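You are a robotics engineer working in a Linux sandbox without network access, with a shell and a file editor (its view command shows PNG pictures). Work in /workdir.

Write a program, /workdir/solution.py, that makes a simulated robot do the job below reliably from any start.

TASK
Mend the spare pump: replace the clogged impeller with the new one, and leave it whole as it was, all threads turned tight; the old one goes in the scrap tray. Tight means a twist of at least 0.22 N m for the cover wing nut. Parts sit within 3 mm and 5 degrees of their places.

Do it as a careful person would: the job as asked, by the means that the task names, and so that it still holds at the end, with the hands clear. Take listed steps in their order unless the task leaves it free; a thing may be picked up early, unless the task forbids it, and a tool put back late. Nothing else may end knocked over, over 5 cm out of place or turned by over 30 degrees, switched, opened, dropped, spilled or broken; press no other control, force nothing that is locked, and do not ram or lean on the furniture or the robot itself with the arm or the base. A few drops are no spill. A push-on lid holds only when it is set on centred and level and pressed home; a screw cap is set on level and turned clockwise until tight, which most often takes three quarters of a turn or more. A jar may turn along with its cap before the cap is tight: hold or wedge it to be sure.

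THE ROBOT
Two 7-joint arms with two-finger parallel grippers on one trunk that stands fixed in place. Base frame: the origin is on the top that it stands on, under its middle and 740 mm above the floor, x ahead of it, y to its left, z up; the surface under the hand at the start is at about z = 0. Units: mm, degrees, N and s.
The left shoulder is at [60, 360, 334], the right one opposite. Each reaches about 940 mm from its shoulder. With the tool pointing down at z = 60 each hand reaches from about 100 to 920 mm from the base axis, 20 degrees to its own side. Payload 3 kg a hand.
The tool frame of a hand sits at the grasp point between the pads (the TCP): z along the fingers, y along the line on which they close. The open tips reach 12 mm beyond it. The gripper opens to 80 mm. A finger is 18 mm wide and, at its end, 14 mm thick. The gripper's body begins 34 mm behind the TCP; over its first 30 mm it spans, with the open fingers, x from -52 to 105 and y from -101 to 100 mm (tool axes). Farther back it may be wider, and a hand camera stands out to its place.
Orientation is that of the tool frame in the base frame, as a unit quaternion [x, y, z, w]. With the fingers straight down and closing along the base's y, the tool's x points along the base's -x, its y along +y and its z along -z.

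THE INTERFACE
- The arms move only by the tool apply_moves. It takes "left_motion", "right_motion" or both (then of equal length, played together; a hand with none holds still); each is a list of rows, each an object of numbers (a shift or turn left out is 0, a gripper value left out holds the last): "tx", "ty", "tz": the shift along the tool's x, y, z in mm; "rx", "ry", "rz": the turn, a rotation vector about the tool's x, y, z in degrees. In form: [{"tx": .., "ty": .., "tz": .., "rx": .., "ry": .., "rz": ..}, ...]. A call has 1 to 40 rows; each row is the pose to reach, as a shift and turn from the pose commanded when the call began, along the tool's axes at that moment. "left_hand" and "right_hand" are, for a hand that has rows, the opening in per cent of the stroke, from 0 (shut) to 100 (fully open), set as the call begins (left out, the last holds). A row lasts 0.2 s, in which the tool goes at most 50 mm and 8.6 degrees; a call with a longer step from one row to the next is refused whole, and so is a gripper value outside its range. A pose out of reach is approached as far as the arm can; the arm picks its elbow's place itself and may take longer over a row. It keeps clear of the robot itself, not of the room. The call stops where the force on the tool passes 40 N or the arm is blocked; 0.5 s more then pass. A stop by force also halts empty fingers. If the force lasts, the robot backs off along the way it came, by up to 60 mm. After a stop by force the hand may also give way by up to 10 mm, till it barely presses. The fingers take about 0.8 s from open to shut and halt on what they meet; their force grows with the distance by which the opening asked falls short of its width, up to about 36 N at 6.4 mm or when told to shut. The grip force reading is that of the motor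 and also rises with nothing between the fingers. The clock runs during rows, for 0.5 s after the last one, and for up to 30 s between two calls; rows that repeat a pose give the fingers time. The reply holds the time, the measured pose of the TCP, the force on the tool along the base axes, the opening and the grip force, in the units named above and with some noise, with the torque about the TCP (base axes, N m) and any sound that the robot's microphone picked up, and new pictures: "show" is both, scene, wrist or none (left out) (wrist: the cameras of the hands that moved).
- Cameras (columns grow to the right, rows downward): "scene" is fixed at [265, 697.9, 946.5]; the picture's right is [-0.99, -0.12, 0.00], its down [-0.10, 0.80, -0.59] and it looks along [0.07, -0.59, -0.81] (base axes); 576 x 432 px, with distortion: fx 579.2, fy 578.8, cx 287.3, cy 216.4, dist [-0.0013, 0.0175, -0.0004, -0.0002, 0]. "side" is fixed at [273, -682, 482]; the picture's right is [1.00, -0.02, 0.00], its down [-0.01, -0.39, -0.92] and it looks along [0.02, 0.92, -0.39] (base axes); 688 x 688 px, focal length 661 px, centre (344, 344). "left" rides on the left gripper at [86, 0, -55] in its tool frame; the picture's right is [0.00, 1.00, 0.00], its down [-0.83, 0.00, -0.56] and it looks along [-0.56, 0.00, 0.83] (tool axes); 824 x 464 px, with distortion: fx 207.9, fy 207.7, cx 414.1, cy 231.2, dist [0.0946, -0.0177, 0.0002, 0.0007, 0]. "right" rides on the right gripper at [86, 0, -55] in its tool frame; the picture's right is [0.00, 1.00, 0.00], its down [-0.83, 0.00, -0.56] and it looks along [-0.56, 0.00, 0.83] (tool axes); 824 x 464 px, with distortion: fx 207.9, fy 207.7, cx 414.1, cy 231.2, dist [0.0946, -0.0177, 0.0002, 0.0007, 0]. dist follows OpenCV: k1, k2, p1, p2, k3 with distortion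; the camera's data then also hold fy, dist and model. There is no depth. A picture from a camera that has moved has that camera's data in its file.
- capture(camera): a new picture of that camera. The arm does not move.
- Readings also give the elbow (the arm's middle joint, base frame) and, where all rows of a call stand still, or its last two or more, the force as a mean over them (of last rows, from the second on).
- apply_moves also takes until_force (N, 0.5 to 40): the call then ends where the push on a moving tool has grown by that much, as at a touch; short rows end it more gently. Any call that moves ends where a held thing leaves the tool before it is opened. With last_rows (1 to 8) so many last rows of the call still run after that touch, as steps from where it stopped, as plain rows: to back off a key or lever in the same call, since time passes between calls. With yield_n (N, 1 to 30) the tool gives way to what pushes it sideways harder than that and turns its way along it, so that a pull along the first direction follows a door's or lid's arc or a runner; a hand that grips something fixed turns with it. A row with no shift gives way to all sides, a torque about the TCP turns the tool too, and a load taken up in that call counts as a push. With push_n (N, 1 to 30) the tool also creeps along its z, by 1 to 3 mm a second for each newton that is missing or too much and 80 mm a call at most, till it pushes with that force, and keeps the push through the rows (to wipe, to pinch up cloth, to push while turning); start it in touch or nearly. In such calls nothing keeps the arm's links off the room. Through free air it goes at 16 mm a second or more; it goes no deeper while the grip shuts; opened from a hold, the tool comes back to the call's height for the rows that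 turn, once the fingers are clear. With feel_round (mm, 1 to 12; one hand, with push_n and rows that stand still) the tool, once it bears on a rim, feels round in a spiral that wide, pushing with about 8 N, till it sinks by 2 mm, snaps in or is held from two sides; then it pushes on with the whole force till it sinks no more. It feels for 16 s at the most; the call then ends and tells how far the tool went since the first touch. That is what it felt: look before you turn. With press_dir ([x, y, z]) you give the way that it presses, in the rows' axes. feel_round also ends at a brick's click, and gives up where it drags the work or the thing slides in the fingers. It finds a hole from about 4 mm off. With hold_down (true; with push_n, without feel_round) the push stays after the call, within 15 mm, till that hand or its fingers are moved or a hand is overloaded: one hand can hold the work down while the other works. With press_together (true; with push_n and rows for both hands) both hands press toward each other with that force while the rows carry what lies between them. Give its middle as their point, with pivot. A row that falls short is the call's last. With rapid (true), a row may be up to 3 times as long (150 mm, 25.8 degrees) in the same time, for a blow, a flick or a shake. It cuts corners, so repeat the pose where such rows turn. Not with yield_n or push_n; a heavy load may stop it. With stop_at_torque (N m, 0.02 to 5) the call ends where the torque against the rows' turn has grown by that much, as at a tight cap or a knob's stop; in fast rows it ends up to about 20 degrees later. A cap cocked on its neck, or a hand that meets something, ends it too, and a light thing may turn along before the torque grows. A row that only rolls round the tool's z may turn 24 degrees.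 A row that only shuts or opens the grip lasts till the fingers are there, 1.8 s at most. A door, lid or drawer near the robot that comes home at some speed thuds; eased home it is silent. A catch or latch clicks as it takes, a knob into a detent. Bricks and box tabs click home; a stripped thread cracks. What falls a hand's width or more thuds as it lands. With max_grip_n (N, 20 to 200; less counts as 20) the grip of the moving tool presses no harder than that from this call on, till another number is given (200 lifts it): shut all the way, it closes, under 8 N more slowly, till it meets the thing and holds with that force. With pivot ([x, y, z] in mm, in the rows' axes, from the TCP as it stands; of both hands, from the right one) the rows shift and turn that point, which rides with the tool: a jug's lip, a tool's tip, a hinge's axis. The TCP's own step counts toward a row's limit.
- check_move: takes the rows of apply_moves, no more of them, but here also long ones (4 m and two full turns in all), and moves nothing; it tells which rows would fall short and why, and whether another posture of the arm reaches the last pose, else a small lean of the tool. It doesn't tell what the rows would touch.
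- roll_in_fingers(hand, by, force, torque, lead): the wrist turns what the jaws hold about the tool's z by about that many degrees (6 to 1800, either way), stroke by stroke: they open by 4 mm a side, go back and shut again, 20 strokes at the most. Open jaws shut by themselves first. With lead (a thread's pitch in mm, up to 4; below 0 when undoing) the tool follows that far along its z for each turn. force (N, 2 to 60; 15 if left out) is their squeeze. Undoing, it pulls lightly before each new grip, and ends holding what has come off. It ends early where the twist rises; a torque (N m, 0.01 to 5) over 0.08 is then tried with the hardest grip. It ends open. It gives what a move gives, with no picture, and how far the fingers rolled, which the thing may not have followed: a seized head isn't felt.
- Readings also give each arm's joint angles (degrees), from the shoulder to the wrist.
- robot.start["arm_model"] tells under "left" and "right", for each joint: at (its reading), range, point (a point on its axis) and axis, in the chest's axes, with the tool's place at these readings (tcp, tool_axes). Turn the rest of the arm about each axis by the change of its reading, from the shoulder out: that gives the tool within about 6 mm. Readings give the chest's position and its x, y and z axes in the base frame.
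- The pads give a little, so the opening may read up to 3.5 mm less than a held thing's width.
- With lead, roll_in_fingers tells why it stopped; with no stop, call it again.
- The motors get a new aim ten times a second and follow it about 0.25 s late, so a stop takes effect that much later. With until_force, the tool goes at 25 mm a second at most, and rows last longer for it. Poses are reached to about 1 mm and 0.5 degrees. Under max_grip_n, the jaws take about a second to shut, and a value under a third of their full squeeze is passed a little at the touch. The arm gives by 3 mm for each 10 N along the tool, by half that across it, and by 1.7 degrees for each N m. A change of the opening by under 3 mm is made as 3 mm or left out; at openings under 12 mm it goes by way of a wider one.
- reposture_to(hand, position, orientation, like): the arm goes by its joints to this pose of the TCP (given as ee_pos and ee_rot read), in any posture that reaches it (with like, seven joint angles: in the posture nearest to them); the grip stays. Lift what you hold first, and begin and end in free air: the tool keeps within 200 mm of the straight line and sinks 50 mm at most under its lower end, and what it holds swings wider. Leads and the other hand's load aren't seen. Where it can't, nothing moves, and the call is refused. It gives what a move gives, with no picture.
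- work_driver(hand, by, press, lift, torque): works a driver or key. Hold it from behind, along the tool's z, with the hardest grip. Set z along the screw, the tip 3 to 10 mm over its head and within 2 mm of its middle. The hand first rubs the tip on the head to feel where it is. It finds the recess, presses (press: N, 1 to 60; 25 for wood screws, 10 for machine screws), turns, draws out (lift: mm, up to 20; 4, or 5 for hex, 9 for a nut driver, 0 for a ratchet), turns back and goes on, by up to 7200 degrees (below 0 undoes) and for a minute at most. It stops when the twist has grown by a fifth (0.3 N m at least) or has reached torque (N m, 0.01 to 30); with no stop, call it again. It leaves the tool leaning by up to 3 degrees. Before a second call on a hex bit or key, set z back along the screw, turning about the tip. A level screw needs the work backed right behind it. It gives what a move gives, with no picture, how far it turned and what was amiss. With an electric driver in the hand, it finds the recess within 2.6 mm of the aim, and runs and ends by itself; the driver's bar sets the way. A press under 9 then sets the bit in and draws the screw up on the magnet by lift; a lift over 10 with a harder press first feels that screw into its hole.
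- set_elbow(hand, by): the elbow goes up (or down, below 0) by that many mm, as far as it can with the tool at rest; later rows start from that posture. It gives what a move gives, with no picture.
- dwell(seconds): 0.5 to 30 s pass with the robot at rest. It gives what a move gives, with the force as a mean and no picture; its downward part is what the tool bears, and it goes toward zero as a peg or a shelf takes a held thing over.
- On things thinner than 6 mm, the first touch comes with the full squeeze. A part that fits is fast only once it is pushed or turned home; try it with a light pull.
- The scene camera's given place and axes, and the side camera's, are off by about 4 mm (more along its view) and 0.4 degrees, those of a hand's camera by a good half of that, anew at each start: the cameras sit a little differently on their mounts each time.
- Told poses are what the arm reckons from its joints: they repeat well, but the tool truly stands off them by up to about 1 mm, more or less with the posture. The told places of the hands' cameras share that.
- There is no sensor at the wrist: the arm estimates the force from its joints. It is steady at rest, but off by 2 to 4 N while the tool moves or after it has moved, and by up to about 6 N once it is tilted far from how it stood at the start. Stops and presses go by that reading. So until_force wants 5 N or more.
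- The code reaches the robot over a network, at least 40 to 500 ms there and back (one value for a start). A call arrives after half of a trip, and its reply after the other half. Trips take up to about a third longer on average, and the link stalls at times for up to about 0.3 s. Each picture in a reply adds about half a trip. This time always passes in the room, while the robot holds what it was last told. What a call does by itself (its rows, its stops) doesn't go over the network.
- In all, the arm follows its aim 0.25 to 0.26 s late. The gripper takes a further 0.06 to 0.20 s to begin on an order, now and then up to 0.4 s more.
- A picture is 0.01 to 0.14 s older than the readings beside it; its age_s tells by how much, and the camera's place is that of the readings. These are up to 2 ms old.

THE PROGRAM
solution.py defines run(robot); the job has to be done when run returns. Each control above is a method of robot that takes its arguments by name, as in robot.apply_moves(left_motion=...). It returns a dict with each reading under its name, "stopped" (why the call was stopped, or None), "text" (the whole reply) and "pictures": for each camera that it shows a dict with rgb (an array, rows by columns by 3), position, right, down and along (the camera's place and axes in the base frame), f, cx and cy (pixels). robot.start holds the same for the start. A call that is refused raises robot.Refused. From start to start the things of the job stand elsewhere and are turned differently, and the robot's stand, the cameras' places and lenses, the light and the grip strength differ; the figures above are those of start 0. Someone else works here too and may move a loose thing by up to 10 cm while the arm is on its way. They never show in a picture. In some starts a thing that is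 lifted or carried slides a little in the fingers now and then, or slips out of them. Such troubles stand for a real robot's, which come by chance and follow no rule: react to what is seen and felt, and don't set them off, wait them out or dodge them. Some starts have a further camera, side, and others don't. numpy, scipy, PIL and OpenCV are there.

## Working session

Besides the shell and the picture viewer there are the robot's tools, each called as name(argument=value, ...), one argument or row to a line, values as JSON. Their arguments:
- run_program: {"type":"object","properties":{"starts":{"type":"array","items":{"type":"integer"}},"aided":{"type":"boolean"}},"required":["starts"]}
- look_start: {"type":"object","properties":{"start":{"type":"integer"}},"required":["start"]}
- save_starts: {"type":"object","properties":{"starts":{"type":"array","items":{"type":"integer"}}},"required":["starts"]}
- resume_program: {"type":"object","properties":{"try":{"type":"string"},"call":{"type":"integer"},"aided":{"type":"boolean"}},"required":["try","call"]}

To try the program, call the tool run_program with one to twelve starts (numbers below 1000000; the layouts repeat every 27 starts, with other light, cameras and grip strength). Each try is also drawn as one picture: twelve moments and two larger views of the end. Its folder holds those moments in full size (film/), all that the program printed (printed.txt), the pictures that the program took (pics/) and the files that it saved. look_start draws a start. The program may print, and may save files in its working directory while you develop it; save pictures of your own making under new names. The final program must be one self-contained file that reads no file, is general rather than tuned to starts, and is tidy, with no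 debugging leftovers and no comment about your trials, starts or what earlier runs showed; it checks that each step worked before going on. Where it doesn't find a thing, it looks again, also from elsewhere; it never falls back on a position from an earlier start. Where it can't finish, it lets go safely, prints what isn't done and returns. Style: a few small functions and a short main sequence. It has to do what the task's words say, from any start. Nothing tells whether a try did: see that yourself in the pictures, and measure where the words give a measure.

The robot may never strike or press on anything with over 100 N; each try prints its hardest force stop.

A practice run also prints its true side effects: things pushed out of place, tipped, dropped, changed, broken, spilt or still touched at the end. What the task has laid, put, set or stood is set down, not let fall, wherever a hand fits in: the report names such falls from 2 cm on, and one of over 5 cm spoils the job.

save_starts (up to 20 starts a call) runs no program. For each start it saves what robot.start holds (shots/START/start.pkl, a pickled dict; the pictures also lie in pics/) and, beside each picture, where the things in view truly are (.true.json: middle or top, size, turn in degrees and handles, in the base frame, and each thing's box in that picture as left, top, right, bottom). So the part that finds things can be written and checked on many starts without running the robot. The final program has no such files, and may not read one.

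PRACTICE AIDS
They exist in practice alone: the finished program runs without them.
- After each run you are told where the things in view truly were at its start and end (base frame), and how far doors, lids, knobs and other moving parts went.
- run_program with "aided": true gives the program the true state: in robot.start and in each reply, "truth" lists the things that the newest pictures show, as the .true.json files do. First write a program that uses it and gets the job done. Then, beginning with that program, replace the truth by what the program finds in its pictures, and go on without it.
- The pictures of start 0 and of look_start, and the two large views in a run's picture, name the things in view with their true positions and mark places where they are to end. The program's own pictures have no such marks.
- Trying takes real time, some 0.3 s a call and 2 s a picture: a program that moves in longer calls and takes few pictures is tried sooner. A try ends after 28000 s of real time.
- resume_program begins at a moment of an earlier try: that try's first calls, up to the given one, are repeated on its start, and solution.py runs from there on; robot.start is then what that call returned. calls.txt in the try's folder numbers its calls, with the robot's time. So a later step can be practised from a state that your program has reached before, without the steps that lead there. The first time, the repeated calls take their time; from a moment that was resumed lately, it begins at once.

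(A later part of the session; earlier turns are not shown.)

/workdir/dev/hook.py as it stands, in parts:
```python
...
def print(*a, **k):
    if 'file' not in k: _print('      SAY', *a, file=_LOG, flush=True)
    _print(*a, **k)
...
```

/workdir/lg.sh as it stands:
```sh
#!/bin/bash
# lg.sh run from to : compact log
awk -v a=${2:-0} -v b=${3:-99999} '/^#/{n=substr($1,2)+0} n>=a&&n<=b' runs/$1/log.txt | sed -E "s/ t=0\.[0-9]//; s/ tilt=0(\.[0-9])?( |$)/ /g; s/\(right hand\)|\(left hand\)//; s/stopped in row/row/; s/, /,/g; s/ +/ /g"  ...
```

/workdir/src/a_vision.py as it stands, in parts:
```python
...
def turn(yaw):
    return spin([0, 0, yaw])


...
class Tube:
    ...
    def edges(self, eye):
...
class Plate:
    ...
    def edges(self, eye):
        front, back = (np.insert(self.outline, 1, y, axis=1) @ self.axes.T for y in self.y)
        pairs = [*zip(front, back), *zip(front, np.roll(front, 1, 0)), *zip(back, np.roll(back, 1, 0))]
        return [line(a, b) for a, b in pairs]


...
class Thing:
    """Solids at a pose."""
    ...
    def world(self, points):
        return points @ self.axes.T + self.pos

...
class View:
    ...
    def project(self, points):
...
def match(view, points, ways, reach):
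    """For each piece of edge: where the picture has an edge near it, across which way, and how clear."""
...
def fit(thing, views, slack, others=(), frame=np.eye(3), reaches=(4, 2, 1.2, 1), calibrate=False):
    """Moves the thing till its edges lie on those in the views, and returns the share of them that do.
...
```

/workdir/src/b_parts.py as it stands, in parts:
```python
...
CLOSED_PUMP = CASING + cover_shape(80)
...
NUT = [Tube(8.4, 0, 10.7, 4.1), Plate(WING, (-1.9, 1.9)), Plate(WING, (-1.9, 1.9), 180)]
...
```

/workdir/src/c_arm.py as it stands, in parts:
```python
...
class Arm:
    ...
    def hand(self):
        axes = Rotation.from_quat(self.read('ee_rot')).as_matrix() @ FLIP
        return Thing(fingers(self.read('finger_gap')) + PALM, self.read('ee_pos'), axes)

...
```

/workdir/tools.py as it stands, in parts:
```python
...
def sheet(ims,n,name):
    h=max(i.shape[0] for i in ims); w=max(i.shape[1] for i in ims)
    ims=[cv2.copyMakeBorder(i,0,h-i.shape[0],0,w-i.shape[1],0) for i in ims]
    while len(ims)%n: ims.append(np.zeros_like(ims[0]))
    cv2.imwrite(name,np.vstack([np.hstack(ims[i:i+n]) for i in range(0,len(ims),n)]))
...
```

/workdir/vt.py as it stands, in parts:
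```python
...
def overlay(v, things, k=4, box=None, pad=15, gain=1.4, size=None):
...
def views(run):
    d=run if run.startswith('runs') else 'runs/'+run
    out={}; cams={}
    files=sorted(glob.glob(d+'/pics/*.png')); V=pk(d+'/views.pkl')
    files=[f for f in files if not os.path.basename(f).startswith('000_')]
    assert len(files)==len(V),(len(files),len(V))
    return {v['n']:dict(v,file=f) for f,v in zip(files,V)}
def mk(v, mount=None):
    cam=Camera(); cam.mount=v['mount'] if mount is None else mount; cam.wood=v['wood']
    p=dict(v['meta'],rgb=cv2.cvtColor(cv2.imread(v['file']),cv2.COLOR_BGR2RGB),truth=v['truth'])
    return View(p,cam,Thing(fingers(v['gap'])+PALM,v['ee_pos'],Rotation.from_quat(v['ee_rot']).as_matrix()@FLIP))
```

View /workdir/runs/024_start24/film.png

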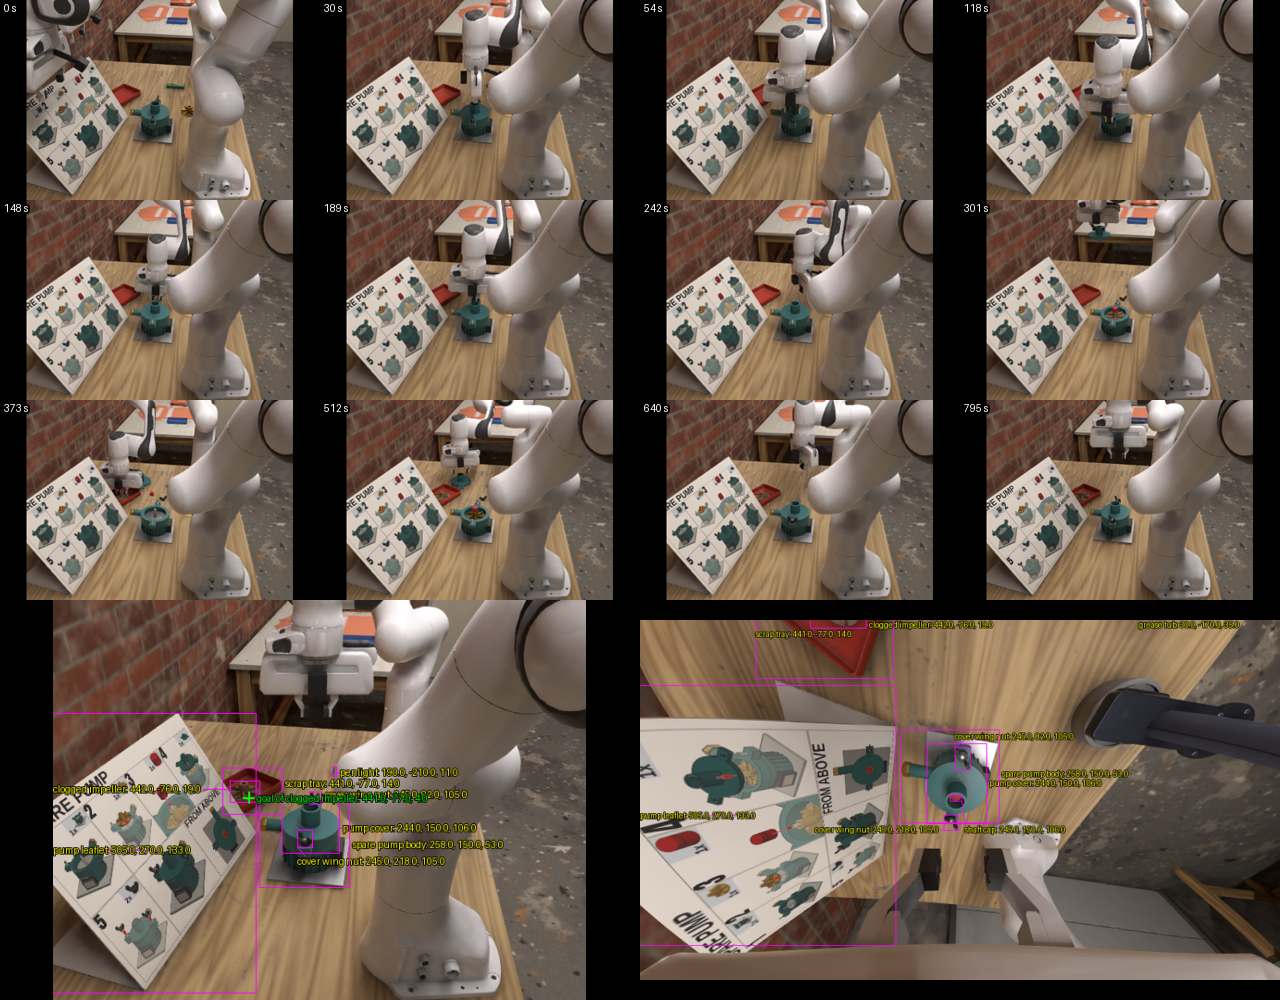

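```bash
cd /workdir && cat > t12.py <<'E'
from vt import *
V=views('024_start19'); ims=[]
for n,yaw in ((32,0),(49,0),(49,4.6),(72,0)):
    v=mk(V[n]); t=Thing(CLOSED_PUMP,(294.9,201,0),turn(yaw))
    nuts=[Thing(NUT,t.world(np.array([0,y,94.])),turn(90)) for y in (68,-68)]
    ims.append(overlay(v,[t],size=620))
    q0=fit(Thing(t.shape,t.pos,t.axes),[v],(0.1,0.1,0.1,0,0,0.1),nuts,reaches=(1,))
    q=fit(t,[v],(20,20,.1,0,0,20),nuts); print(n,yaw,round(q0,2),round(q,2),t.pos,t.yaw, len(t.edges(v,nuts)[0]))
sheet(ims,2,'v/a.png')
E
python3 t12.py; W=200 ./lg.sh 024_start21 318 365 | grep -v check
```

```text
32 0 0.84 0.85 [294.94 200.95   0.  ] -0.007935412595218502 215
49 0 0.73 0.68 [294.92 200.96   0.  ] 1.1394542499671607 225
49 4.6 0.69 0.83 [294.92 200.95   0.  ] 8.068296962690548 216
72 0 0.75 0.81 [294.88 200.16   0.  ] 0.16275877720076282 370
#318 509.9 pick_up>close_on>grip p=[200.7,-19.9,13.3] y=90.0 F=[-2.7,-0.1,-2.9] Mz=0.19 gap=20.2 
#319 511.7 watch_pump>travel>go p=[200.2,-20.6,179.3] y=90.0 F=[-1.3,0.3,-1.8] Mz=-0.08 gap=20.2 
#320 513.7 watch_pump>travel>go p=[243.5,200.4,181.4] y=90.1 F=[-2.6,-0.5,-1.2] Mz=-0.01 gap=20.2 
#321 514.8 watch_pump>travel>go p=[244.1,199.2,144.5] y=90.1 F=[-1.0,1.2,-1.9] Mz=0.16 gap=20.2 
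#322 515.8 watch_pump>look>look p=[243.9,199.3,144.5] y=90.0 F=[-0.6,1.5,-1.6] Mz=0.18 gap=20.2 
 FIT pump q=0.86 n=0 at [243.9 199.8 0. ] yaw=-0.0 
 FIT shaft cap q=0.87 n=0 at [243.3 199. 131.2] yaw=-0.0 err=[-0.7 0. 0.2] eyaw=-0 
#323 517.2 press_on>put_on>go p=[244.4,200.0,121.2] y=90.1 F=[-1.7,1.8,-2.9] Mz=0.03 gap=20.2 
#324 519.5 press_on>put_on>push p=[244.5,199.9,111.2] y=90.0 F=[-2.0,-0.2,-2.0] Mz=-0.03 gap=20.2 ['row 8 : TOUCH']
#325 522.3 press_on>push p=[244.5,200.2,111.1] y=90.0 F=[-1.0,0.8,0.7] Mz=-0.1 gap=20.2 ['row 10 : TOUCH']
#326 526.2 press_on>push p=[244.6,200.7,108.7] y=90.0 F=[-0.3,0.2,-0.3] Mz=-0.12 gap=20.2 ['heard: snap','row 15 : TOUCH']
#327 527.4 press_on>let_go>grip p=[244.5,200.2,108.7] y=90.0 F=[-1.5,1.0,-0.5] Mz=-0.13 gap=40.2 ['heard: pop']
 MOVED shaft cap [245. 200. 105.] y-90 t1 -> [245. 197. 108.] y-85 t24 z[96.0,120.0] | hand [-0.7 -0.4 -3.7] y180 -> [-3.2 -0.5 -0.7] y-175
#328 528.4 press_on>let_go>go p=[244.7,199.6,143.2] y=90.0 F=[-1.9,-1.2,-1.2] Mz=0.2 gap=40.2 
#329 529.4 watch_pump>travel>go p=[244.1,200.5,152.3] y=90.0 F=[-1.2,-0.8,-1.8] Mz=0.2 gap=40.2 
#330 530.3 watch_pump>look>look p=[244.1,200.6,152.0] y=90.0 F=[-1.1,-0.8,-1.5] Mz=0.19 gap=40.2 
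 FIT pump q=0.88 n=0 at [243.9 199.4 0. ] yaw=-0.1 
 FIT shaft cap q=0.65 n=2 at [244.6 199.3 96.4] yaw=-0.1 err=[-0.4 2.3 0.4] eyaw=-0 tilt=24 !!
#332 531.6 inspect>travel>go p=[243.9,199.8,179.7] y=90.0 F=[-2.1,0.8,-2.2] Mz=-0.09 gap=40.2 
#333 535.1 inspect>travel>go p=[420.5,-238.7,196.8] y=90.3 F=[-1.6,0.4,-2.6] Mz=0.08 gap=40.2 
#334 536.0 inspect>look>look p=[420.5,-238.6,196.7] y=90.3 F=[-1.7,0.1,-2.5] Mz=0.08 gap=40.2 
 FIT cover q=0.92 n=0 at [ 420.5 -239.9 0. ] yaw=0.1 err=[-0.5 -0.9 0. ] eyaw=0 
#336 538.1 close_on>travel>go p=[420.2,-239.2,70.3] y=90.2 F=[-4.1,0.4,-1.0] Mz=0.0 gap=64.2 
#337 539.1 close_on>look>look p=[420.1,-239.5,70.6] y=90.2 F=[-4.2,0.2,-1.2] Mz=0.0 gap=64.2 
 FIT cover q=0.95 n=0 at [ 420.5 -239.4 0. ] yaw=-0.1 err=[-0.5 -0.4 0. ] eyaw=-0 
#338 540.4 pick_up>close_on>go p=[420.2,-239.7,67.5] y=89.7 F=[-1.7,-1.1,-2.5] Mz=0.06 gap=64.2 
#339 542.4 pick_up>close_on>push p=[420.4,-239.6,42.1] y=89.7 F=[-2.8,-0.4,-1.9] Mz=0.08 gap=64.2 
#340 543.3 close_on>look>look p=[420.3,-239.7,42.2] y=89.7 F=[-2.8,-0.4,-1.8] Mz=0.08 gap=64.2 
 FIT cover q=0.91 n=0 at [ 420.4 -239.1 0. ] yaw=-0.1 err=[-0.6 -0.1 0. ] eyaw=-0 
#341 544.6 pick_up>close_on>go p=[420.9,-238.9,42.1] y=90.2 F=[-3.3,-1.5,-1.3] Mz=0.14 gap=64.2 
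#342 545.8 pick_up>close_on>go p=[420.4,-239.7,42.1] y=90.2 F=[-2.4,-1.0,-1.0] Mz=0.07 gap=64.2 
#343 547.0 pick_up>close_on>go p=[420.4,-239.5,43.0] y=90.2 F=[-4.1,-1.4,-1.8] Mz=0.05 gap=64.2 
#344 548.1 pick_up>close_on>go p=[420.3,-239.0,42.8] y=90.2 F=[-4.3,-1.1,-1.3] Mz=0.06 gap=64.2 
#345 549.5 pick_up>close_on>grip p=[420.2,-239.1,42.8] y=90.2 F=[-5.0,-1.1,0.4] Mz=0.06 gap=38.0 
#346 552.1 watch_pump>travel>go p=[419.6,-237.8,179.0] y=90.2 F=[-1.6,0.4,-5.5] Mz=0.02 gap=38.0 
#347 556.1 watch_pump>travel>go p=[245.5,199.7,181.5] y=90.2 F=[-2.5,0.4,-6.8] Mz=-0.25 gap=38.0 
#348 557.8 watch_pump>travel>go p=[242.9,199.4,170.2] y=90.0 F=[-2.0,0.6,-3.1] Mz=-0.13 gap=38.0 
#349 558.8 watch_pump>look>look p=[243.1,199.3,170.2] y=90.0 F=[-1.7,0.4,-3.0] Mz=-0.13 gap=38.0 
 FIT pump q=0.94 n=0 at [243.9 199.6 0. ] yaw=-0.1 
 FIT cover q=0.91 n=0 at [242.7 198.6 127.4] yaw=-0.3 err=[-0.3 -0.4 0.4] eyaw=-0 
#350 560.1 mount>put_on>go p=[244.9,200.0,147.5] y=90.2 F=[-3.3,-1.9,-2.0] Mz=0.06 gap=38.0 
 MOVED shaft cap [245. 197. 108.] y-85 t24 -> [244. 197. 107.] y-78 t21 z[94.0,119.0] | hand [ -2.5 -1.9 -62.2] y-175 -> [ -2.8 0.9 -40.5] y-168
#351 561.3 mount>put_on>go p=[244.4,200.2,147.3] y=90.2 F=[-2.6,-2.8,-1.0] Mz=0.11 gap=38.0 
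#352 562.5 mount>put_on>go p=[244.3,200.2,147.3] y=90.2 F=[-2.6,-2.9,-1.0] Mz=0.11 gap=38.0 
#353 563.7 mount>put_on>go p=[244.7,200.5,147.6] y=90.2 F=[-3.3,-3.0,0.4] Mz=0.09 gap=38.0 
 MOVED shaft cap [244. 197. 107.] y-78 t23 -> [244. 198. 107.] y-78 t20 z[94.0,119.0] | hand [ -3. 0.3 -40.3] y-168 -> [ -2.6 0.5 -40.6] y-168
#354 564.8 mount>put_on>go p=[244.8,200.5,147.6] y=90.2 F=[-2.9,-3.0,0.3] Mz=0.09 gap=38.0 
#355 566.2 mount>put_on>push p=[244.8,200.0,147.5] y=90.2 F=[-1.5,-2.1,-3.1] Mz=0.13 gap=38.0 ['row 3 : TOUCH']
#356 573.1 mount>put_on p=[244.5,195.9,142.1] y=90.8 F=[-1.8,1.1,-4.3] Mz=-0.1 gap=38.0 ['the right tool went since the first touch: [0.0,-4.6,-5.2]','row 3 : it sank and bears again,or is held from t
 MOVED shaft cap [244. 197. 107.] y-79 t23 -> [244. 194. 108.] y-76 t38 z[94.0,123.0] | hand [ -3.2 0.8 -40.5] y-169 -> [ -2.1 0.7 -34.1] y-167
 SAY Trouble: the cover doesn't go on
#357 575.7 regroup>push p=[244.7,195.9,167.3] y=90.8 F=[-2.2,1.0,-5.0] Mz=0.06 gap=38.0 
#358 576.7 regroup>go p=[244.2,195.7,179.1] y=90.3 F=[-0.7,0.2,-3.9] Mz=0.1 gap=38.0 
#359 577.7 watch_pump>travel>go p=[244.0,199.7,170.3] y=90.2 F=[-2.3,-1.1,-5.0] Mz=0.26 gap=38.0 
#360 578.7 watch_pump>look>look p=[244.2,199.6,169.9] y=90.3 F=[-2.2,-1.3,-5.3] Mz=0.25 gap=38.0 
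 FIT pump q=0.87 n=0 at [244. 199.8 0. ] yaw=0.0 
 FIT cover q=0.92 n=0 at [243.7 198.8 127.1] yaw=-0.0 err=[-0.3 -0.2 1.1] eyaw=-0 
#361 580.0 mount>put_on>go p=[244.1,201.0,147.2] y=90.3 F=[-1.6,0.8,-6.0] Mz=-0.04 gap=38.0 
 MOVED shaft cap [244. 194. 108.] y-76 t38 -> [245. 200. 106.] y-105 t0 z[98.0,114.0] | hand [ -5.6 0.1 -61.9] y-166 -> [ -1. -1. -41.2] y165
#362 581.2 mount>put_on>go p=[244.3,200.9,147.3] y=90.3 F=[-1.5,0.9,-5.9] Mz=-0.04 gap=38.0 
#363 582.4 mount>put_on>go p=[244.7,199.9,147.2] y=90.3 F=[-3.2,1.6,-5.4] Mz=0.04 gap=38.0 
#364 583.5 mount>put_on>go p=[244.7,200.4,146.6] y=90.3 F=[-2.5,1.8,-6.0] Mz=0.03 gap=38.0 
#365 587.3 mount>put_on>push p=[244.7,201.1,122.9] y=90.2 F=[-2.0,0.2,-3.8] Mz=0.0 gap=38.0 ['row 15 : TOUCH']
```

View /workdir/v/a.png

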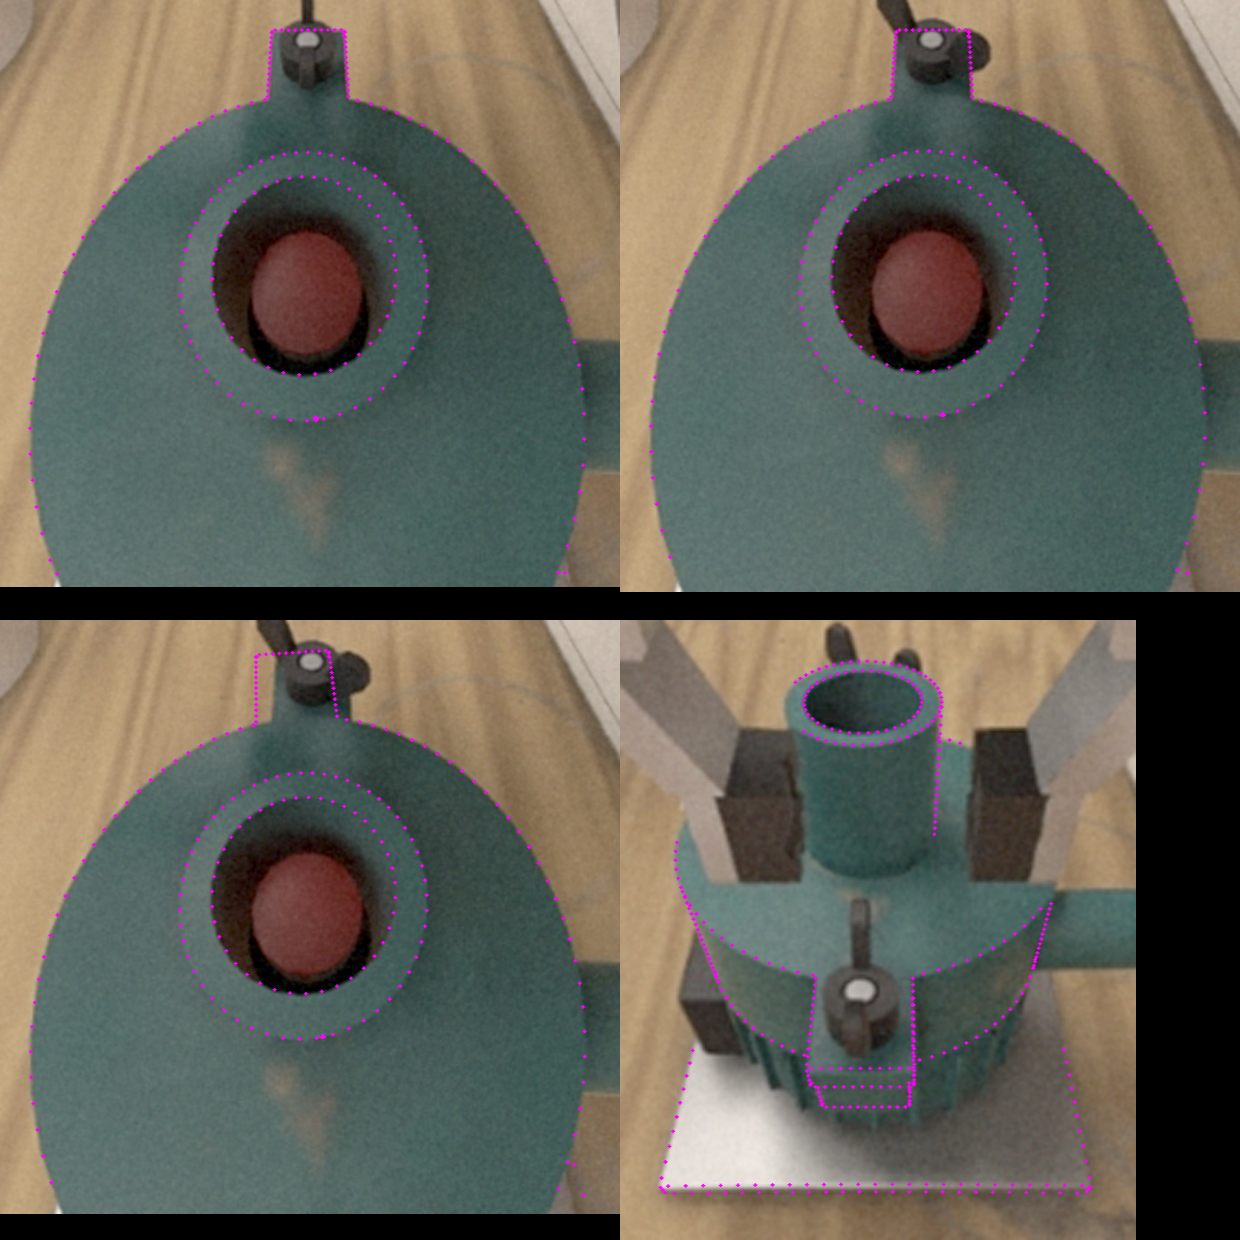

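```bash
cd /workdir && cat > t12.py <<'E'
from vt import *
V=views('024_start19')
v=mk(V[49])
t=Thing(CLOSED_PUMP,(294.9,201,0),turn(0))
nuts=[Thing(NUT,t.world(np.array([0,y,94.])),turn(a)) for y,a in ((68,165),(-68,90))]
for reach in (4,2,1.2,1,1,1):
    p,w=t.edges(v,nuts); uv,nn,cl=match(v,t.world(p),w@t.axes.T,reach)
    miss=((v.project(t.world(p))-uv)*nn).sum(1)
    t2=Thing(t.shape,t.pos,turn(t.yaw+.01)); sl=(((v.project(t2.world(p))-uv)*nn).sum(1)-miss)/.01
    big=np.abs(sl)>0.3
    print(reach,len(p),big.sum()); 
    if reach==4: print(np.c_[p,miss,sl,cl][big].round(1))
    q=fit(t,[v],(20,20,.1,0,0,20),nuts,reaches=(reach,)); print('  ->',round(q,2),t.pos,round(t.yaw,2))
E
python3 t12.py
```

```text
4 206 50
[[ 73.8 -53.1   7.    1.3  -1.5   1. ]
 [  2.8 -18.7  95.   -1.5   0.8   0.8]
 [  2.8 -18.7  97.1  -1.5   0.8   0.8]
 [  2.8 -18.7  99.1  -1.5   0.8   0.8]
 [  2.8 -18.7 101.2  -1.5   0.8   0.8]
 [  2.8 -18.7 103.2  -1.6   0.9   0.8]
 [  2.8 -18.7 105.3  -1.5   0.9   0.8]
 [  2.8 -18.7 107.4  -1.5   0.9   0.8]
 [  2.8 -18.7 109.4  -1.5   0.9   0.8]
 [  2.8 -18.7 111.5  -1.6   0.9   0.9]
 [  2.8 -18.7 113.5  -1.5   1.    0.8]
 [  2.8 -18.7 115.6  -1.5   1.    0.9]
 [  2.8 -18.7 117.6  -1.5   1.    0.9]
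 [  2.8 -18.7 119.7  -1.5   1.    0.9]
 [  2.8 -18.7 121.8  -1.5   1.    0.9]
 [  2.8 -18.7 123.8  -1.5   1.1   0.9]
 [  2.8 -18.7 125.9  -1.5   1.1   0.9]
 [  2.8 -18.7 127.9  -1.5   1.1   0.9]
 [  2.8 -18.7 130.   -1.5   1.2   0.9]
 [  2.8 -18.7  95.   -1.5   0.8   0.8]
 [  2.8 -18.7  97.1  -1.5   0.8   0.8]
 [  2.8 -18.7  99.1  -1.5   0.8   0.8]
 [  2.8 -18.7 101.2  -1.5   0.8   0.8]
 [  2.8 -18.7 103.2  -1.6   0.9   0.8]
 [  2.8 -18.7 105.3  -1.5   0.9   0.8]
 [  2.8 -18.7 107.4  -1.5   0.9   0.8]
 [  2.8 -18.7 109.4  -1.5   0.9   0.8]
 [  2.8 -18.7 111.5  -1.6   0.9   0.9]
 [  2.8 -18.7 113.5  -1.5   1.    0.8]
 [  2.8 -18.7 115.6  -1.5   1.    0.9]
 [  2.8 -18.7 117.6  -1.5   1.    0.9]
 [  2.8 -18.7 119.7  -1.5   1.    0.9]
 [  2.8 -18.7 121.8  -1.5   1.    0.9]
 [  2.8 -18.7 123.8  -1.5   1.1   0.9]
 [  2.8 -18.7 125.9  -1.5   1.1   0.9]
 [  2.8 -18.7 127.9  -1.5   1.1   0.9]
 [  2.8 -18.7 130.   -1.5   1.2   0.9]
 [ 11.9  55.2  94.   -0.1   1.5   1. ]
 [ 11.9  57.3  94.   -0.2   1.5   1. ]
 [ 11.9  59.4  94.   -0.3   1.6   1. ]
 [ 11.9  61.5  94.   -0.3   1.6   1. ]
 [ 11.9  63.6  94.   -0.3   1.7   1. ]
 [-11.9  55.2  94.    0.    1.5   1. ]
 [-11.9  57.3  94.    0.    1.5   1. ]
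 [-11.9  59.4  94.    0.1   1.6   1. ]
 [-11.9  61.5  94.    0.2   1.6   1. ]
 [-11.9  63.6  94.    0.1   1.7   1. ]
 [-11.9  65.7  94.    0.1   1.7   1. ]
 [-11.9  67.8  94.    0.1   1.8   1. ]
 [-11.9  69.9  94.    0.1   1.8   1. ]]
  -> 0.89 [294.98 200.96   0.  ] 0.7
2 207 51
  -> 0.79 [294.98 200.97   0.  ] 1.3
1.2 208 52
  -> 0.85 [294.92 200.96   0.  ] 2.51
1 208 51
  -> 0.86 [294.89 200.97   0.  ] 4.04
1 209 53
  -> 0.85 [294.91 200.97   0.  ] 5.35
1 209 53
  -> 0.86 [294.91 200.96   0.  ] 6.62
```

```bash
cd /workdir && for d in runs/023_* runs/024_*; do r=${d#runs/}; echo "$r: $(grep -E 'press_on>(put_on>push|push|let_go>grip|put_on )' $d/log.txt | sed -E 's/^#[0-9]+ [0-9.]+ press_on>//; s/p=\[ *[-0-9.]+, *[-0-9.]+, *([-0-9.]+)\]/\1/; s/ y=.*F=\[[^,]*,[^,]*, *([-0-9.]+)\] Mz=[-0-9.]+ gap=[0-9.]+/ F\1/; s/.stopped in row ([0-9]+)[^]]*/r\1/; s/heard: //; s/put_on>push/p/; s/let_go>grip/open/' | tr -d "'\n" | cut -c1-150) | $(grep -A9 'press_on>let_go>grip' $d/log.txt | grep 'FIT shaft' | sed -E 's/.*q=([0-9.]+).* ([0-9.]+) *\] yaw.*err=(.*\]).*/\1 z\2 \3/')"; done
```

```text
023_start0: p 110.6 F0.0 [r8]#316 543.1 _run_module_as_main>press_on>push 109.4 F-0.2 [snap, r12]open 109.4 F-0.3  | 0.93 z97. [ 0.  -1.3  0. ]
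023_start10: p 110.3 F1.3 [r8]#326 468.6 _run_module_as_main>press_on>push 110.3 F3.1 [r11]#327 472.4 _run_module_as_main>press_on>push 108.9 F0.1 [snap, r15]open  | 0.97 z96.9 [ 0.8  0.4 -0.1]
023_start11: p 111.0 F5.0 [r8]#291 441.4 _run_module_as_main>press_on>push 110.8 F4.8 [r10]#292 445.1 _run_module_as_main>press_on>push 108.0 F4.7 [snap, r15]open  | 0.98 z96.2 [ 1.2 -0.1 -0.8]
023_start13: p 110.8 F1.9 [r8]#291 540.5 _run_module_as_main>press_on>push 109.6 F-0.4 [snap, r12]open 110.5 F0.5  | 0.98 z96.8 [ 0.7  0.1 -0.2]
023_start16: p 111.0 F3.1 [r8]#310 504.4 _run_module_as_main>press_on>push 108.7 F2.2 [snap, r13]open 108.7 F2.1  | 0.92 z96.9 [ 0.7  0.4 -0.1]
023_start2: p 110.8 F0.8 [r8]#321 494.1 _run_module_as_main>press_on>push 109.4 F0.6 [snap, r11]open 109.3 F0.2  | 0.97 z96.9 [-1.4 -0.4 -0.1]
023_start20: p 111.2 F1.3 [r8]#298 516.0 _run_module_as_main>press_on>push 110.0 F0.8 [snap, r12]open 109.9 F0.0  | 1.00 z96.9 [-0.1 -1.4 -0.1]
023_start25: p 110.3 F0.7 [r8]#372 698.2 _run_module_as_main>press_on>push 109.1 F0.5 [snap, r12]open 109.0 F-0.3  | 0.97 z96.7 [-1.  -0.4 -0.3]
023_start3: p 118.2 F1.4 [r4]#291 545.6 _run_module_as_main>press_on>put_on 111.5 F2.1 [the right tool went since the first touch: [0.1, -1.0, 0.3], r3]#292 549.0 | 0.98 z96.6 [-0.9 -0.8 -0.4]
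023_start4: p 111.2 F2.0 [r8]#269 459.2 _run_module_as_main>press_on>push 108.5 F0.9 [snap, r13]open 108.4 F0.9  | 0.98 z97. [-0.4 -0.5 -0. ]
023_start7: p 110.7 F0.4 [r8]#329 473.0 _run_module_as_main>press_on>push 110.7 F0.8 [r11]#330 476.8 _run_module_as_main>press_on>push 108.3 F-2.0 [snap, r15]open | 0.97 z96.9 [ 0.2 -0.5 -0.1]
023_start8: p 111.0 F-1.1 [r8]#266 556.3 _run_module_as_main>press_on>push 108.2 F-1.7 [snap, r15]open 108.2 F-1.2  | 0.95 z96.9 [-0.2 -0.  -0.1]
024_start14: p 110.3 F2.0 [r8]push 108.4 F1.0 [snap, r11]open 109.5 F1.7  | 1.00 z97.3 [ 0.3 -0.1  0.3]
024_start15: p 117.0 F0.6 [r4]put_on 110.6 F0.3 [the right tool went since the first touch: [-0.1, -1.2, 0.1], r3]push 109.4 F-0.4 [snap, r12]open 109.4 F-0.6  | 1.00 z96.7 [ 0.1  0.4 -0.3]
024_start17: p 110.5 F1.9 [r8]push 109.4 F2.1 [snap, r11]open 109.3 F1.8  | 0.92 z97.1 [ 0.5 -1.3  0.1]
024_start18: p 110.8 F2.1 [r8]push 109.4 F1.3 [snap, r11]open 109.3 F0.7  | 1.00 z97.3 [-0.3 -1.2  0.3]
024_start19:  | 
024_start21: p 111.2 F-2.0 [r8]push 111.1 F0.7 [r10]push 108.7 F-0.3 [snap, r15]open 108.7 F-0.5 [pop] | 0.65 z96.4 [-0.4  2.3  0.4]
024_start22: p 111.2 F-1.1 [r8]push 111.1 F0.1 [r11]push 108.0 F25.1 [snap]open 107.9 F-1.9  | 0.95 z96.8 [ 0.3 -0.5 -0.2]
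024_start23: p 111.1 F-0.4 [r8]push 109.8 F0.1 [snap, r10]open 109.7 F-0.6  | 0.92 z97.1 [-0.  -0.   0.1]
024_start24: p 110.7 F-1.9 [r8]push 109.6 F-1.1 [r12]push 108.9 F3.9 [r15]push 108.4 F38.0 [snap]open 108.9 F-1.7 [pop] | 1.00 z98.2 [-0.5 -0.9  0.2]
024_start26: p 117.5 F0.0 [r4]put_on 109.6 F1.0 [the right tool went since the first touch: [-0.2, -0.5, -7.7], snap, r3]open 109.5 F-0.2  | 1.00 z96.7 [-0.3 -0.1 -0.3]
024_start29: p 110.7 F1.7 [r8]push 109.3 F-1.4 [snap, r12]open 110.5 F-0.6  | 1.00 z96.6 [-0.6 -0.9 -0.4]
024_start52: p 110.7 F-2.1 [r7]push 109.3 F-2.2 [snap, r12]open 109.3 F-1.7  | 0.93 z97. [ 0.1 -0.4  0. ]
```

```bash
cd /workdir && cat > t13.py <<'E'
from vt import *
rng=np.random.default_rng(0)
for r in sorted(glob.glob('runs/02[34]_*')):
    V=views(r); n=sorted(V)[9]; v=mk(V[n])
    im=cv2.blur(v.image,(1,3)); s=np.linalg.norm(im[:,1:]-im[:,:-1],axis=-1)/np.sqrt(im[:,1:].mean(-1)+1e-3)
    n2=sorted(V)[7]; w=mk(V[n2]); qs=[]
    for k in range(30):
        t=Thing(NUT,np.r_[w.hand.pos[:2]+rng.uniform(-60,60,2),0],turn(rng.uniform(0,180)))
        qs.append(fit(t,[w],(20,20,.1,0,0,20)))
    print(r[5:],np.percentile(s,[25,50,75]).round(4)*100,'wood',v.camera.wood,'random nut',np.percentile(qs,[50,100]))
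E
python3 t13.py
```

```text
023_start0 [0.33 0.73 1.96] wood [0.67 0.49 0.33] random nut [0.05 0.42]
023_start10 [0.41 0.84 1.94] wood [0.47 0.37 0.27] random nut [0.14 0.45]
023_start11 [0.8  1.42 2.52] wood [0.57 0.44 0.29] random nut [0.16 0.67]
023_start13 [0.46 0.91 1.99] wood [0.57 0.43 0.29] random nut [0.1  0.37]
023_start16 [0.41 0.85 2.05] wood [0.64 0.51 0.35] random nut [0.12 0.46]
023_start2 [0.62 1.15 2.2 ] wood [0.55 0.41 0.29] random nut [0.08 0.35]
023_start20 [0.49 0.96 2.05] wood [0.54 0.41 0.29] random nut [0.07 0.44]
023_start25 [0.41 1.05 2.38] wood [0.67 0.55 0.39] random nut [0.23 0.45]
023_start3 [0.59 1.15 2.4 ] wood [0.77 0.6  0.4 ] random nut [0.14 0.49]
023_start4 [0.6  1.11 2.2 ] wood [0.61 0.45 0.31] random nut [0.12 0.4 ]
023_start7 [0.78 1.37 2.4 ] wood [0.6  0.44 0.3 ] random nut [0.14 0.39]
023_start8 [0.77 1.38 2.53] wood [0.57 0.45 0.33] random nut [0.29 0.59]
024_start14 [0.36 0.74 1.7 ] wood [0.52 0.41 0.28] random nut [0.12 0.33]
024_start15 [0.36 0.75 1.86] wood [0.51 0.4  0.28] random nut [0.13 0.42]
024_start17 [0.78 1.41 2.58] wood [0.58 0.44 0.29] random nut [0.14 0.53]
024_start18 [0.41 0.85 1.97] wood [0.56 0.43 0.3 ] random nut [0.24 0.52]
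024_start19 [0.73 1.29 2.36] wood [0.57 0.45 0.32] random nut [0.22 0.41]
024_start21 [0.59 1.09 2.13] wood [0.5  0.38 0.25] random nut [0.12 0.44]
024_start22 [0.59 1.1  2.19] wood [0.55 0.47 0.35] random nut [0.11 0.48]
024_start23 [0.52 0.98 1.92] wood [0.57 0.46 0.32] random nut [0.09 0.33]
024_start24 [0.53 1.01 2.11] wood [0.72 0.59 0.47] random nut [0.13 0.48]
024_start26 [0.55 1.05 2.14] wood [0.56 0.42 0.29] random nut [0.12 0.29]
024_start29 [0.51 0.99 2.01] wood [0.59 0.42 0.27] random nut [0.09 0.36]
024_start52 [0.39 1.03 2.33] wood [0.72 0.57 0.39] random nut [0.14 0.36]
```

```bash
cd /workdir && grep -n "SAY" runs/024_start21/log.txt | head; awk '/tighten/{f=1} f' runs/024_start21/log.txt | grep -v check | sed -E 's/ +/ /g; s/, /,/g' | cut -c1-150 | head -48 | awk 'NR<=14 || NR%2==0'; grep -E "FIT wing" runs/024_start21/log.txt | tail -22 | cut -c1-120 | awk 'NR%3==0'
```

```text
403:      SAY Trouble: the cover doesn't go on
551:      SAY Trouble: a wing nut isn't tight yet
587:      SAY Trouble: a wing nut isn't tight yet
627:      SAY Trouble: a wing nut isn't tight yet
666:      SAY Trouble: a wing nut isn't tight yet
705:      SAY Trouble: a wing nut isn't tight yet
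#467 795.0 tighten>roll p=[244.4,267.8,109.2] y=-172.7 t=0.1 F=[-0.6,-2.4,-0.8] Mz=0.11 gap=16.0 
#468 796.3 tighten>roll p=[244.4,267.8,109.1] y=-177.3 t=0.2 F=[-2.5,-2.5,-0.3] Mz=-0.1 gap=16.0 
#469 797.7 tighten>roll p=[244.4,267.8,109.1] y=177.6 t=0.2 F=[-5.3,-3.8,-1.9] Mz=0.0 gap=16.0 
#470 799.0 tighten>roll p=[244.4,267.9,109.1] y=172.8 t=0.3 F=[-2.1,-5.6,-1.2] Mz=-0.11 gap=16.0 
#471 800.4 tighten>roll p=[244.4,267.9,109.1] y=167.9 t=0.3 F=[-1.0,-3.1,-2.5] Mz=-0.14 gap=16.0 
#472 801.8 tighten>roll p=[244.4,267.9,109.1] y=162.8 t=0.3 F=[-1.3,-3.6,-1.0] Mz=-0.06 gap=16.0 
#473 803.2 tighten>roll p=[244.4,267.9,109.1] y=157.5 t=0.3 F=[-2.5,-3.3,0.7] Mz=0.2 gap=16.0 
#474 804.5 tighten>roll p=[244.4,267.9,109.0] y=152.8 t=0.3 F=[-3.3,-2.7,0.3] Mz=0.09 gap=16.0 
#475 805.9 tighten>roll p=[244.4,267.9,109.0] y=147.4 t=0.3 F=[-2.5,-5.6,-1.9] Mz=0.17 gap=16.0 
#476 807.3 tighten>roll p=[244.4,268.0,109.0] y=142.4 t=0.2 F=[-2.5,-1.3,-1.4] Mz=0.09 gap=16.0 
#477 808.6 tighten>roll p=[244.4,268.0,109.0] y=137.5 t=0.1 F=[-1.3,-0.3,-1.4] Mz=0.11 gap=16.0 
#478 810.0 tighten>roll p=[244.4,268.0,109.0] y=132.5 t=0.1 F=[-2.6,0.3,-0.9] Mz=0.14 gap=16.0 
#479 811.4 tighten>roll p=[244.4,268.0,108.9] y=127.5 t=0.1 F=[-0.6,2.1,-2.1] Mz=0.0 gap=16.0 
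#480 812.7 tighten>roll p=[244.4,268.0,108.9] y=122.5 t=0.1 F=[-0.8,0.9,-1.6] Mz=0.01 gap=16.0 
#482 815.5 tighten>roll p=[244.5,268.0,108.9] y=112.6 t=0.1 F=[-2.0,1.4,-4.5] Mz=0.05 gap=16.0 
#484 818.2 tighten>roll p=[244.5,268.0,108.8] y=102.5 t=0.2 F=[0.0,1.4,0.1] Mz=-0.07 gap=16.0 
#486 820.4 tighten>let_go>grip p=[244.5,268.0,108.8] y=106.4 t=0.1 F=[-1.4,-0.2,-2.8] Mz=-0.18 gap=27.9 
 SAY Trouble: a wing nut isn't tight yet
#490 823.9 watch_pump>travel>go p=[243.7,269.4,149.5] y=90.2 t=0.2 F=[-0.9,0.0,-2.4] Mz=0.08 gap=27.9 
 FIT pump q=0.86 n=0 at [244. 201. 0.] yaw=-0.0 tilt=0.0 err=[-1. -0. 0.] eyaw=-0 tilt=0
#493 827.4 close_on>travel>go p=[244.4,268.7,135.4] y=107.4 t=0.3 F=[-0.3,1.1,-2.2] Mz=0.17 gap=27.9 
 FIT wing nut q=0.90 n=0 at [243.8 268.7 94.1] yaw=-72.8 tilt=0.0 err=[-1.2 0.7 -0.9] eyaw=0 tilt=0
#496 831.4 grip_nut>close_on>push p=[243.6,269.2,107.6] y=107.2 t=0.1 F=[-0.8,1.8,-1.6] Mz=0.05 gap=27.9 
 FIT wing nut q=0.84 n=0 at [243.7 268.6 94.5] yaw=-73.1 tilt=0.0 err=[-1.3 0.6 -0.5] eyaw=-0 tilt=0
#499 835.0 grip_nut>close_on>grip p=[244.1,269.0,107.6] y=107.2 t=0.2 F=[-0.7,4.7,-0.3] Mz=-0.03 gap=16.1 
#501 838.0 tighten>roll p=[244.1,269.2,107.6] y=102.3 t=0.2 F=[-0.5,0.8,-1.0] Mz=-0.14 gap=16.1 
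#503 841.5 tighten>roll p=[244.3,269.2,107.6] y=92.4 t=0.2 F=[-0.3,7.4,-4.1] Mz=0.07 gap=16.1 
#505 844.2 tighten>roll p=[244.5,269.2,107.5] y=82.5 t=0.1 F=[-0.5,3.5,-3.9] Mz=-0.13 gap=16.1 
#507 847.1 tighten>roll p=[244.7,269.0,107.5] y=72.3 t=0.1 F=[-1.2,2.1,-4.5] Mz=-0.03 gap=16.1 
#509 849.9 tighten>roll p=[244.9,268.9,107.4] y=62.4 t=0.1 F=[0.1,2.8,-4.6] Mz=0.09 gap=16.1 
#511 852.6 tighten>roll p=[245.0,268.8,107.4] y=52.5 t=0.4 F=[-0.1,4.3,-3.5] Mz=0.05 gap=16.1 
      FIT wing nut q=0.90 n=0 at [244.3 268.   95.4] yaw=7.7 tilt=0.0 err=[-0.7 -0.   0.4] eyaw=-0 tilt=0
      FIT wing nut q=0.90 n=0 at [243.8 268.7  94.1] yaw=-72.8 tilt=0.0 err=[-1.2  0.7 -0.9] eyaw=0 tilt=0
      FIT wing nut q=0.94 n=0 at [244.5 267.9  95.3] yaw=-153.6 tilt=0.0 err=[-0.5 -0.1  0.3] eyaw=0 tilt=0
      FIT wing nut q=0.91 n=0 at [243.5 268.6  93.6] yaw=125.5 tilt=0.0 err=[-1.5  0.6 -0.4] eyaw=1 tilt=0
      FIT wing nut q=0.81 n=0 at [244.1 268.3  93.2] yaw=44.2 tilt=0.0 err=[-0.9  0.3 -0.8] eyaw=-1 tilt=0
      FIT wing nut q=0.89 n=0 at [243.6 268.   93.4] yaw=-15.0 tilt=0.0 err=[-1.4 -0.  -0.6] eyaw=-0 tilt=0
      FIT wing nut q=0.95 n=0 at [243.6 131.8  93.5] yaw=165.7 tilt=0.0 err=[-1.4 -0.2 -0.5] eyaw=1 tilt=0
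```

```bash
cd /workdir && W=140 ./lg.sh 024_start14 210 312 | grep -E "grip|SAY|check|set_down>push" | head -50
```

```text
#223 435.0 pick_up>close_on>grip p=[145.1,-95.8,30.9] y=-176.5 t=12.2 F=[-0.7,-0.3,1.9] Mz=0.09 gap=21.4 
 check 4: the arm would meet the robot's body; short by 0.0 mm and 16.0 degr
#231 450.6 lay_aside>set_down>push p=[520.6,-120.0,30.6] y=89.8 t=12.3 F=[-1.0,0.8,-0.5] Mz=-0.07 gap=21.4 ['row 7 : TOUCH']
#232 452.0 set_down>let_go>grip p=[520.7,-120.0,30.8] y=89.8 t=12.3 F=[-0.5,0.3,1.7] Mz=-0.06 gap=38.4 
#245 469.8 pick_up>close_on>grip p=[521.5,-119.1,31.3] y=105.0 t=12.2 F=[1.0,-0.7,1.8] Mz=0.04 gap=21.8 
 check 3: the arm would meet the robot's body; short by 0.0 mm and 16.0 degr
#257 495.9 lay_aside>set_down>push p=[519.9,-121.2,31.0] y=90.2 t=12.3 F=[-1.8,-0.5,5.9] Mz=0.09 gap=21.4 ['row 8 : TOUCH']
#258 497.3 set_down>let_go>grip p=[520.0,-121.2,31.0] y=90.2 t=12.3 F=[-0.1,0.1,2.4] Mz=0.07 gap=37.4 
 SAY Trouble: the new impeller has slid in the fingers
#272 516.5 pick_up>close_on>grip p=[520.2,-120.7,31.2] y=89.7 t=12.2 F=[-0.2,0.8,3.3] Mz=0.0 gap=21.8 
 check 3: the arm would meet the robot's body; short by 0.0 mm and 16.0 degr
#278 525.6 lay_aside>set_down>push p=[520.8,-121.2,31.3] y=90.1 t=12.1 F=[0.3,-0.6,1.7] Mz=0.14 gap=21.4 ['row 7 : TOUCH']
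#279 526.9 set_down>let_go>grip p=[520.8,-121.2,31.3] y=90.1 t=12.1 F=[0.2,-0.7,3.7] Mz=0.15 gap=37.4 
#292 544.5 pick_up>close_on>grip p=[520.5,-121.6,30.7] y=89.8 t=12.2 F=[0.2,-1.0,1.6] Mz=0.18 gap=21.8 
 check 2: the arm would meet the other arm; short by 25.0 mm and 0.0 degrees
#304 571.0 lay_aside>set_down>push p=[520.6,-120.9,30.6] y=89.6 t=12.1 F=[-0.4,1.8,1.0] Mz=0.12 gap=21.4 ['row 7 : TOUCH']
#305 572.3 set_down>let_go>grip p=[519.8,-121.3,30.6] y=89.6 t=12.1 F=[0.8,0.7,2.6] Mz=0.19 gap=37.4 
 SAY Trouble: the new impeller has slid in the fingers
```

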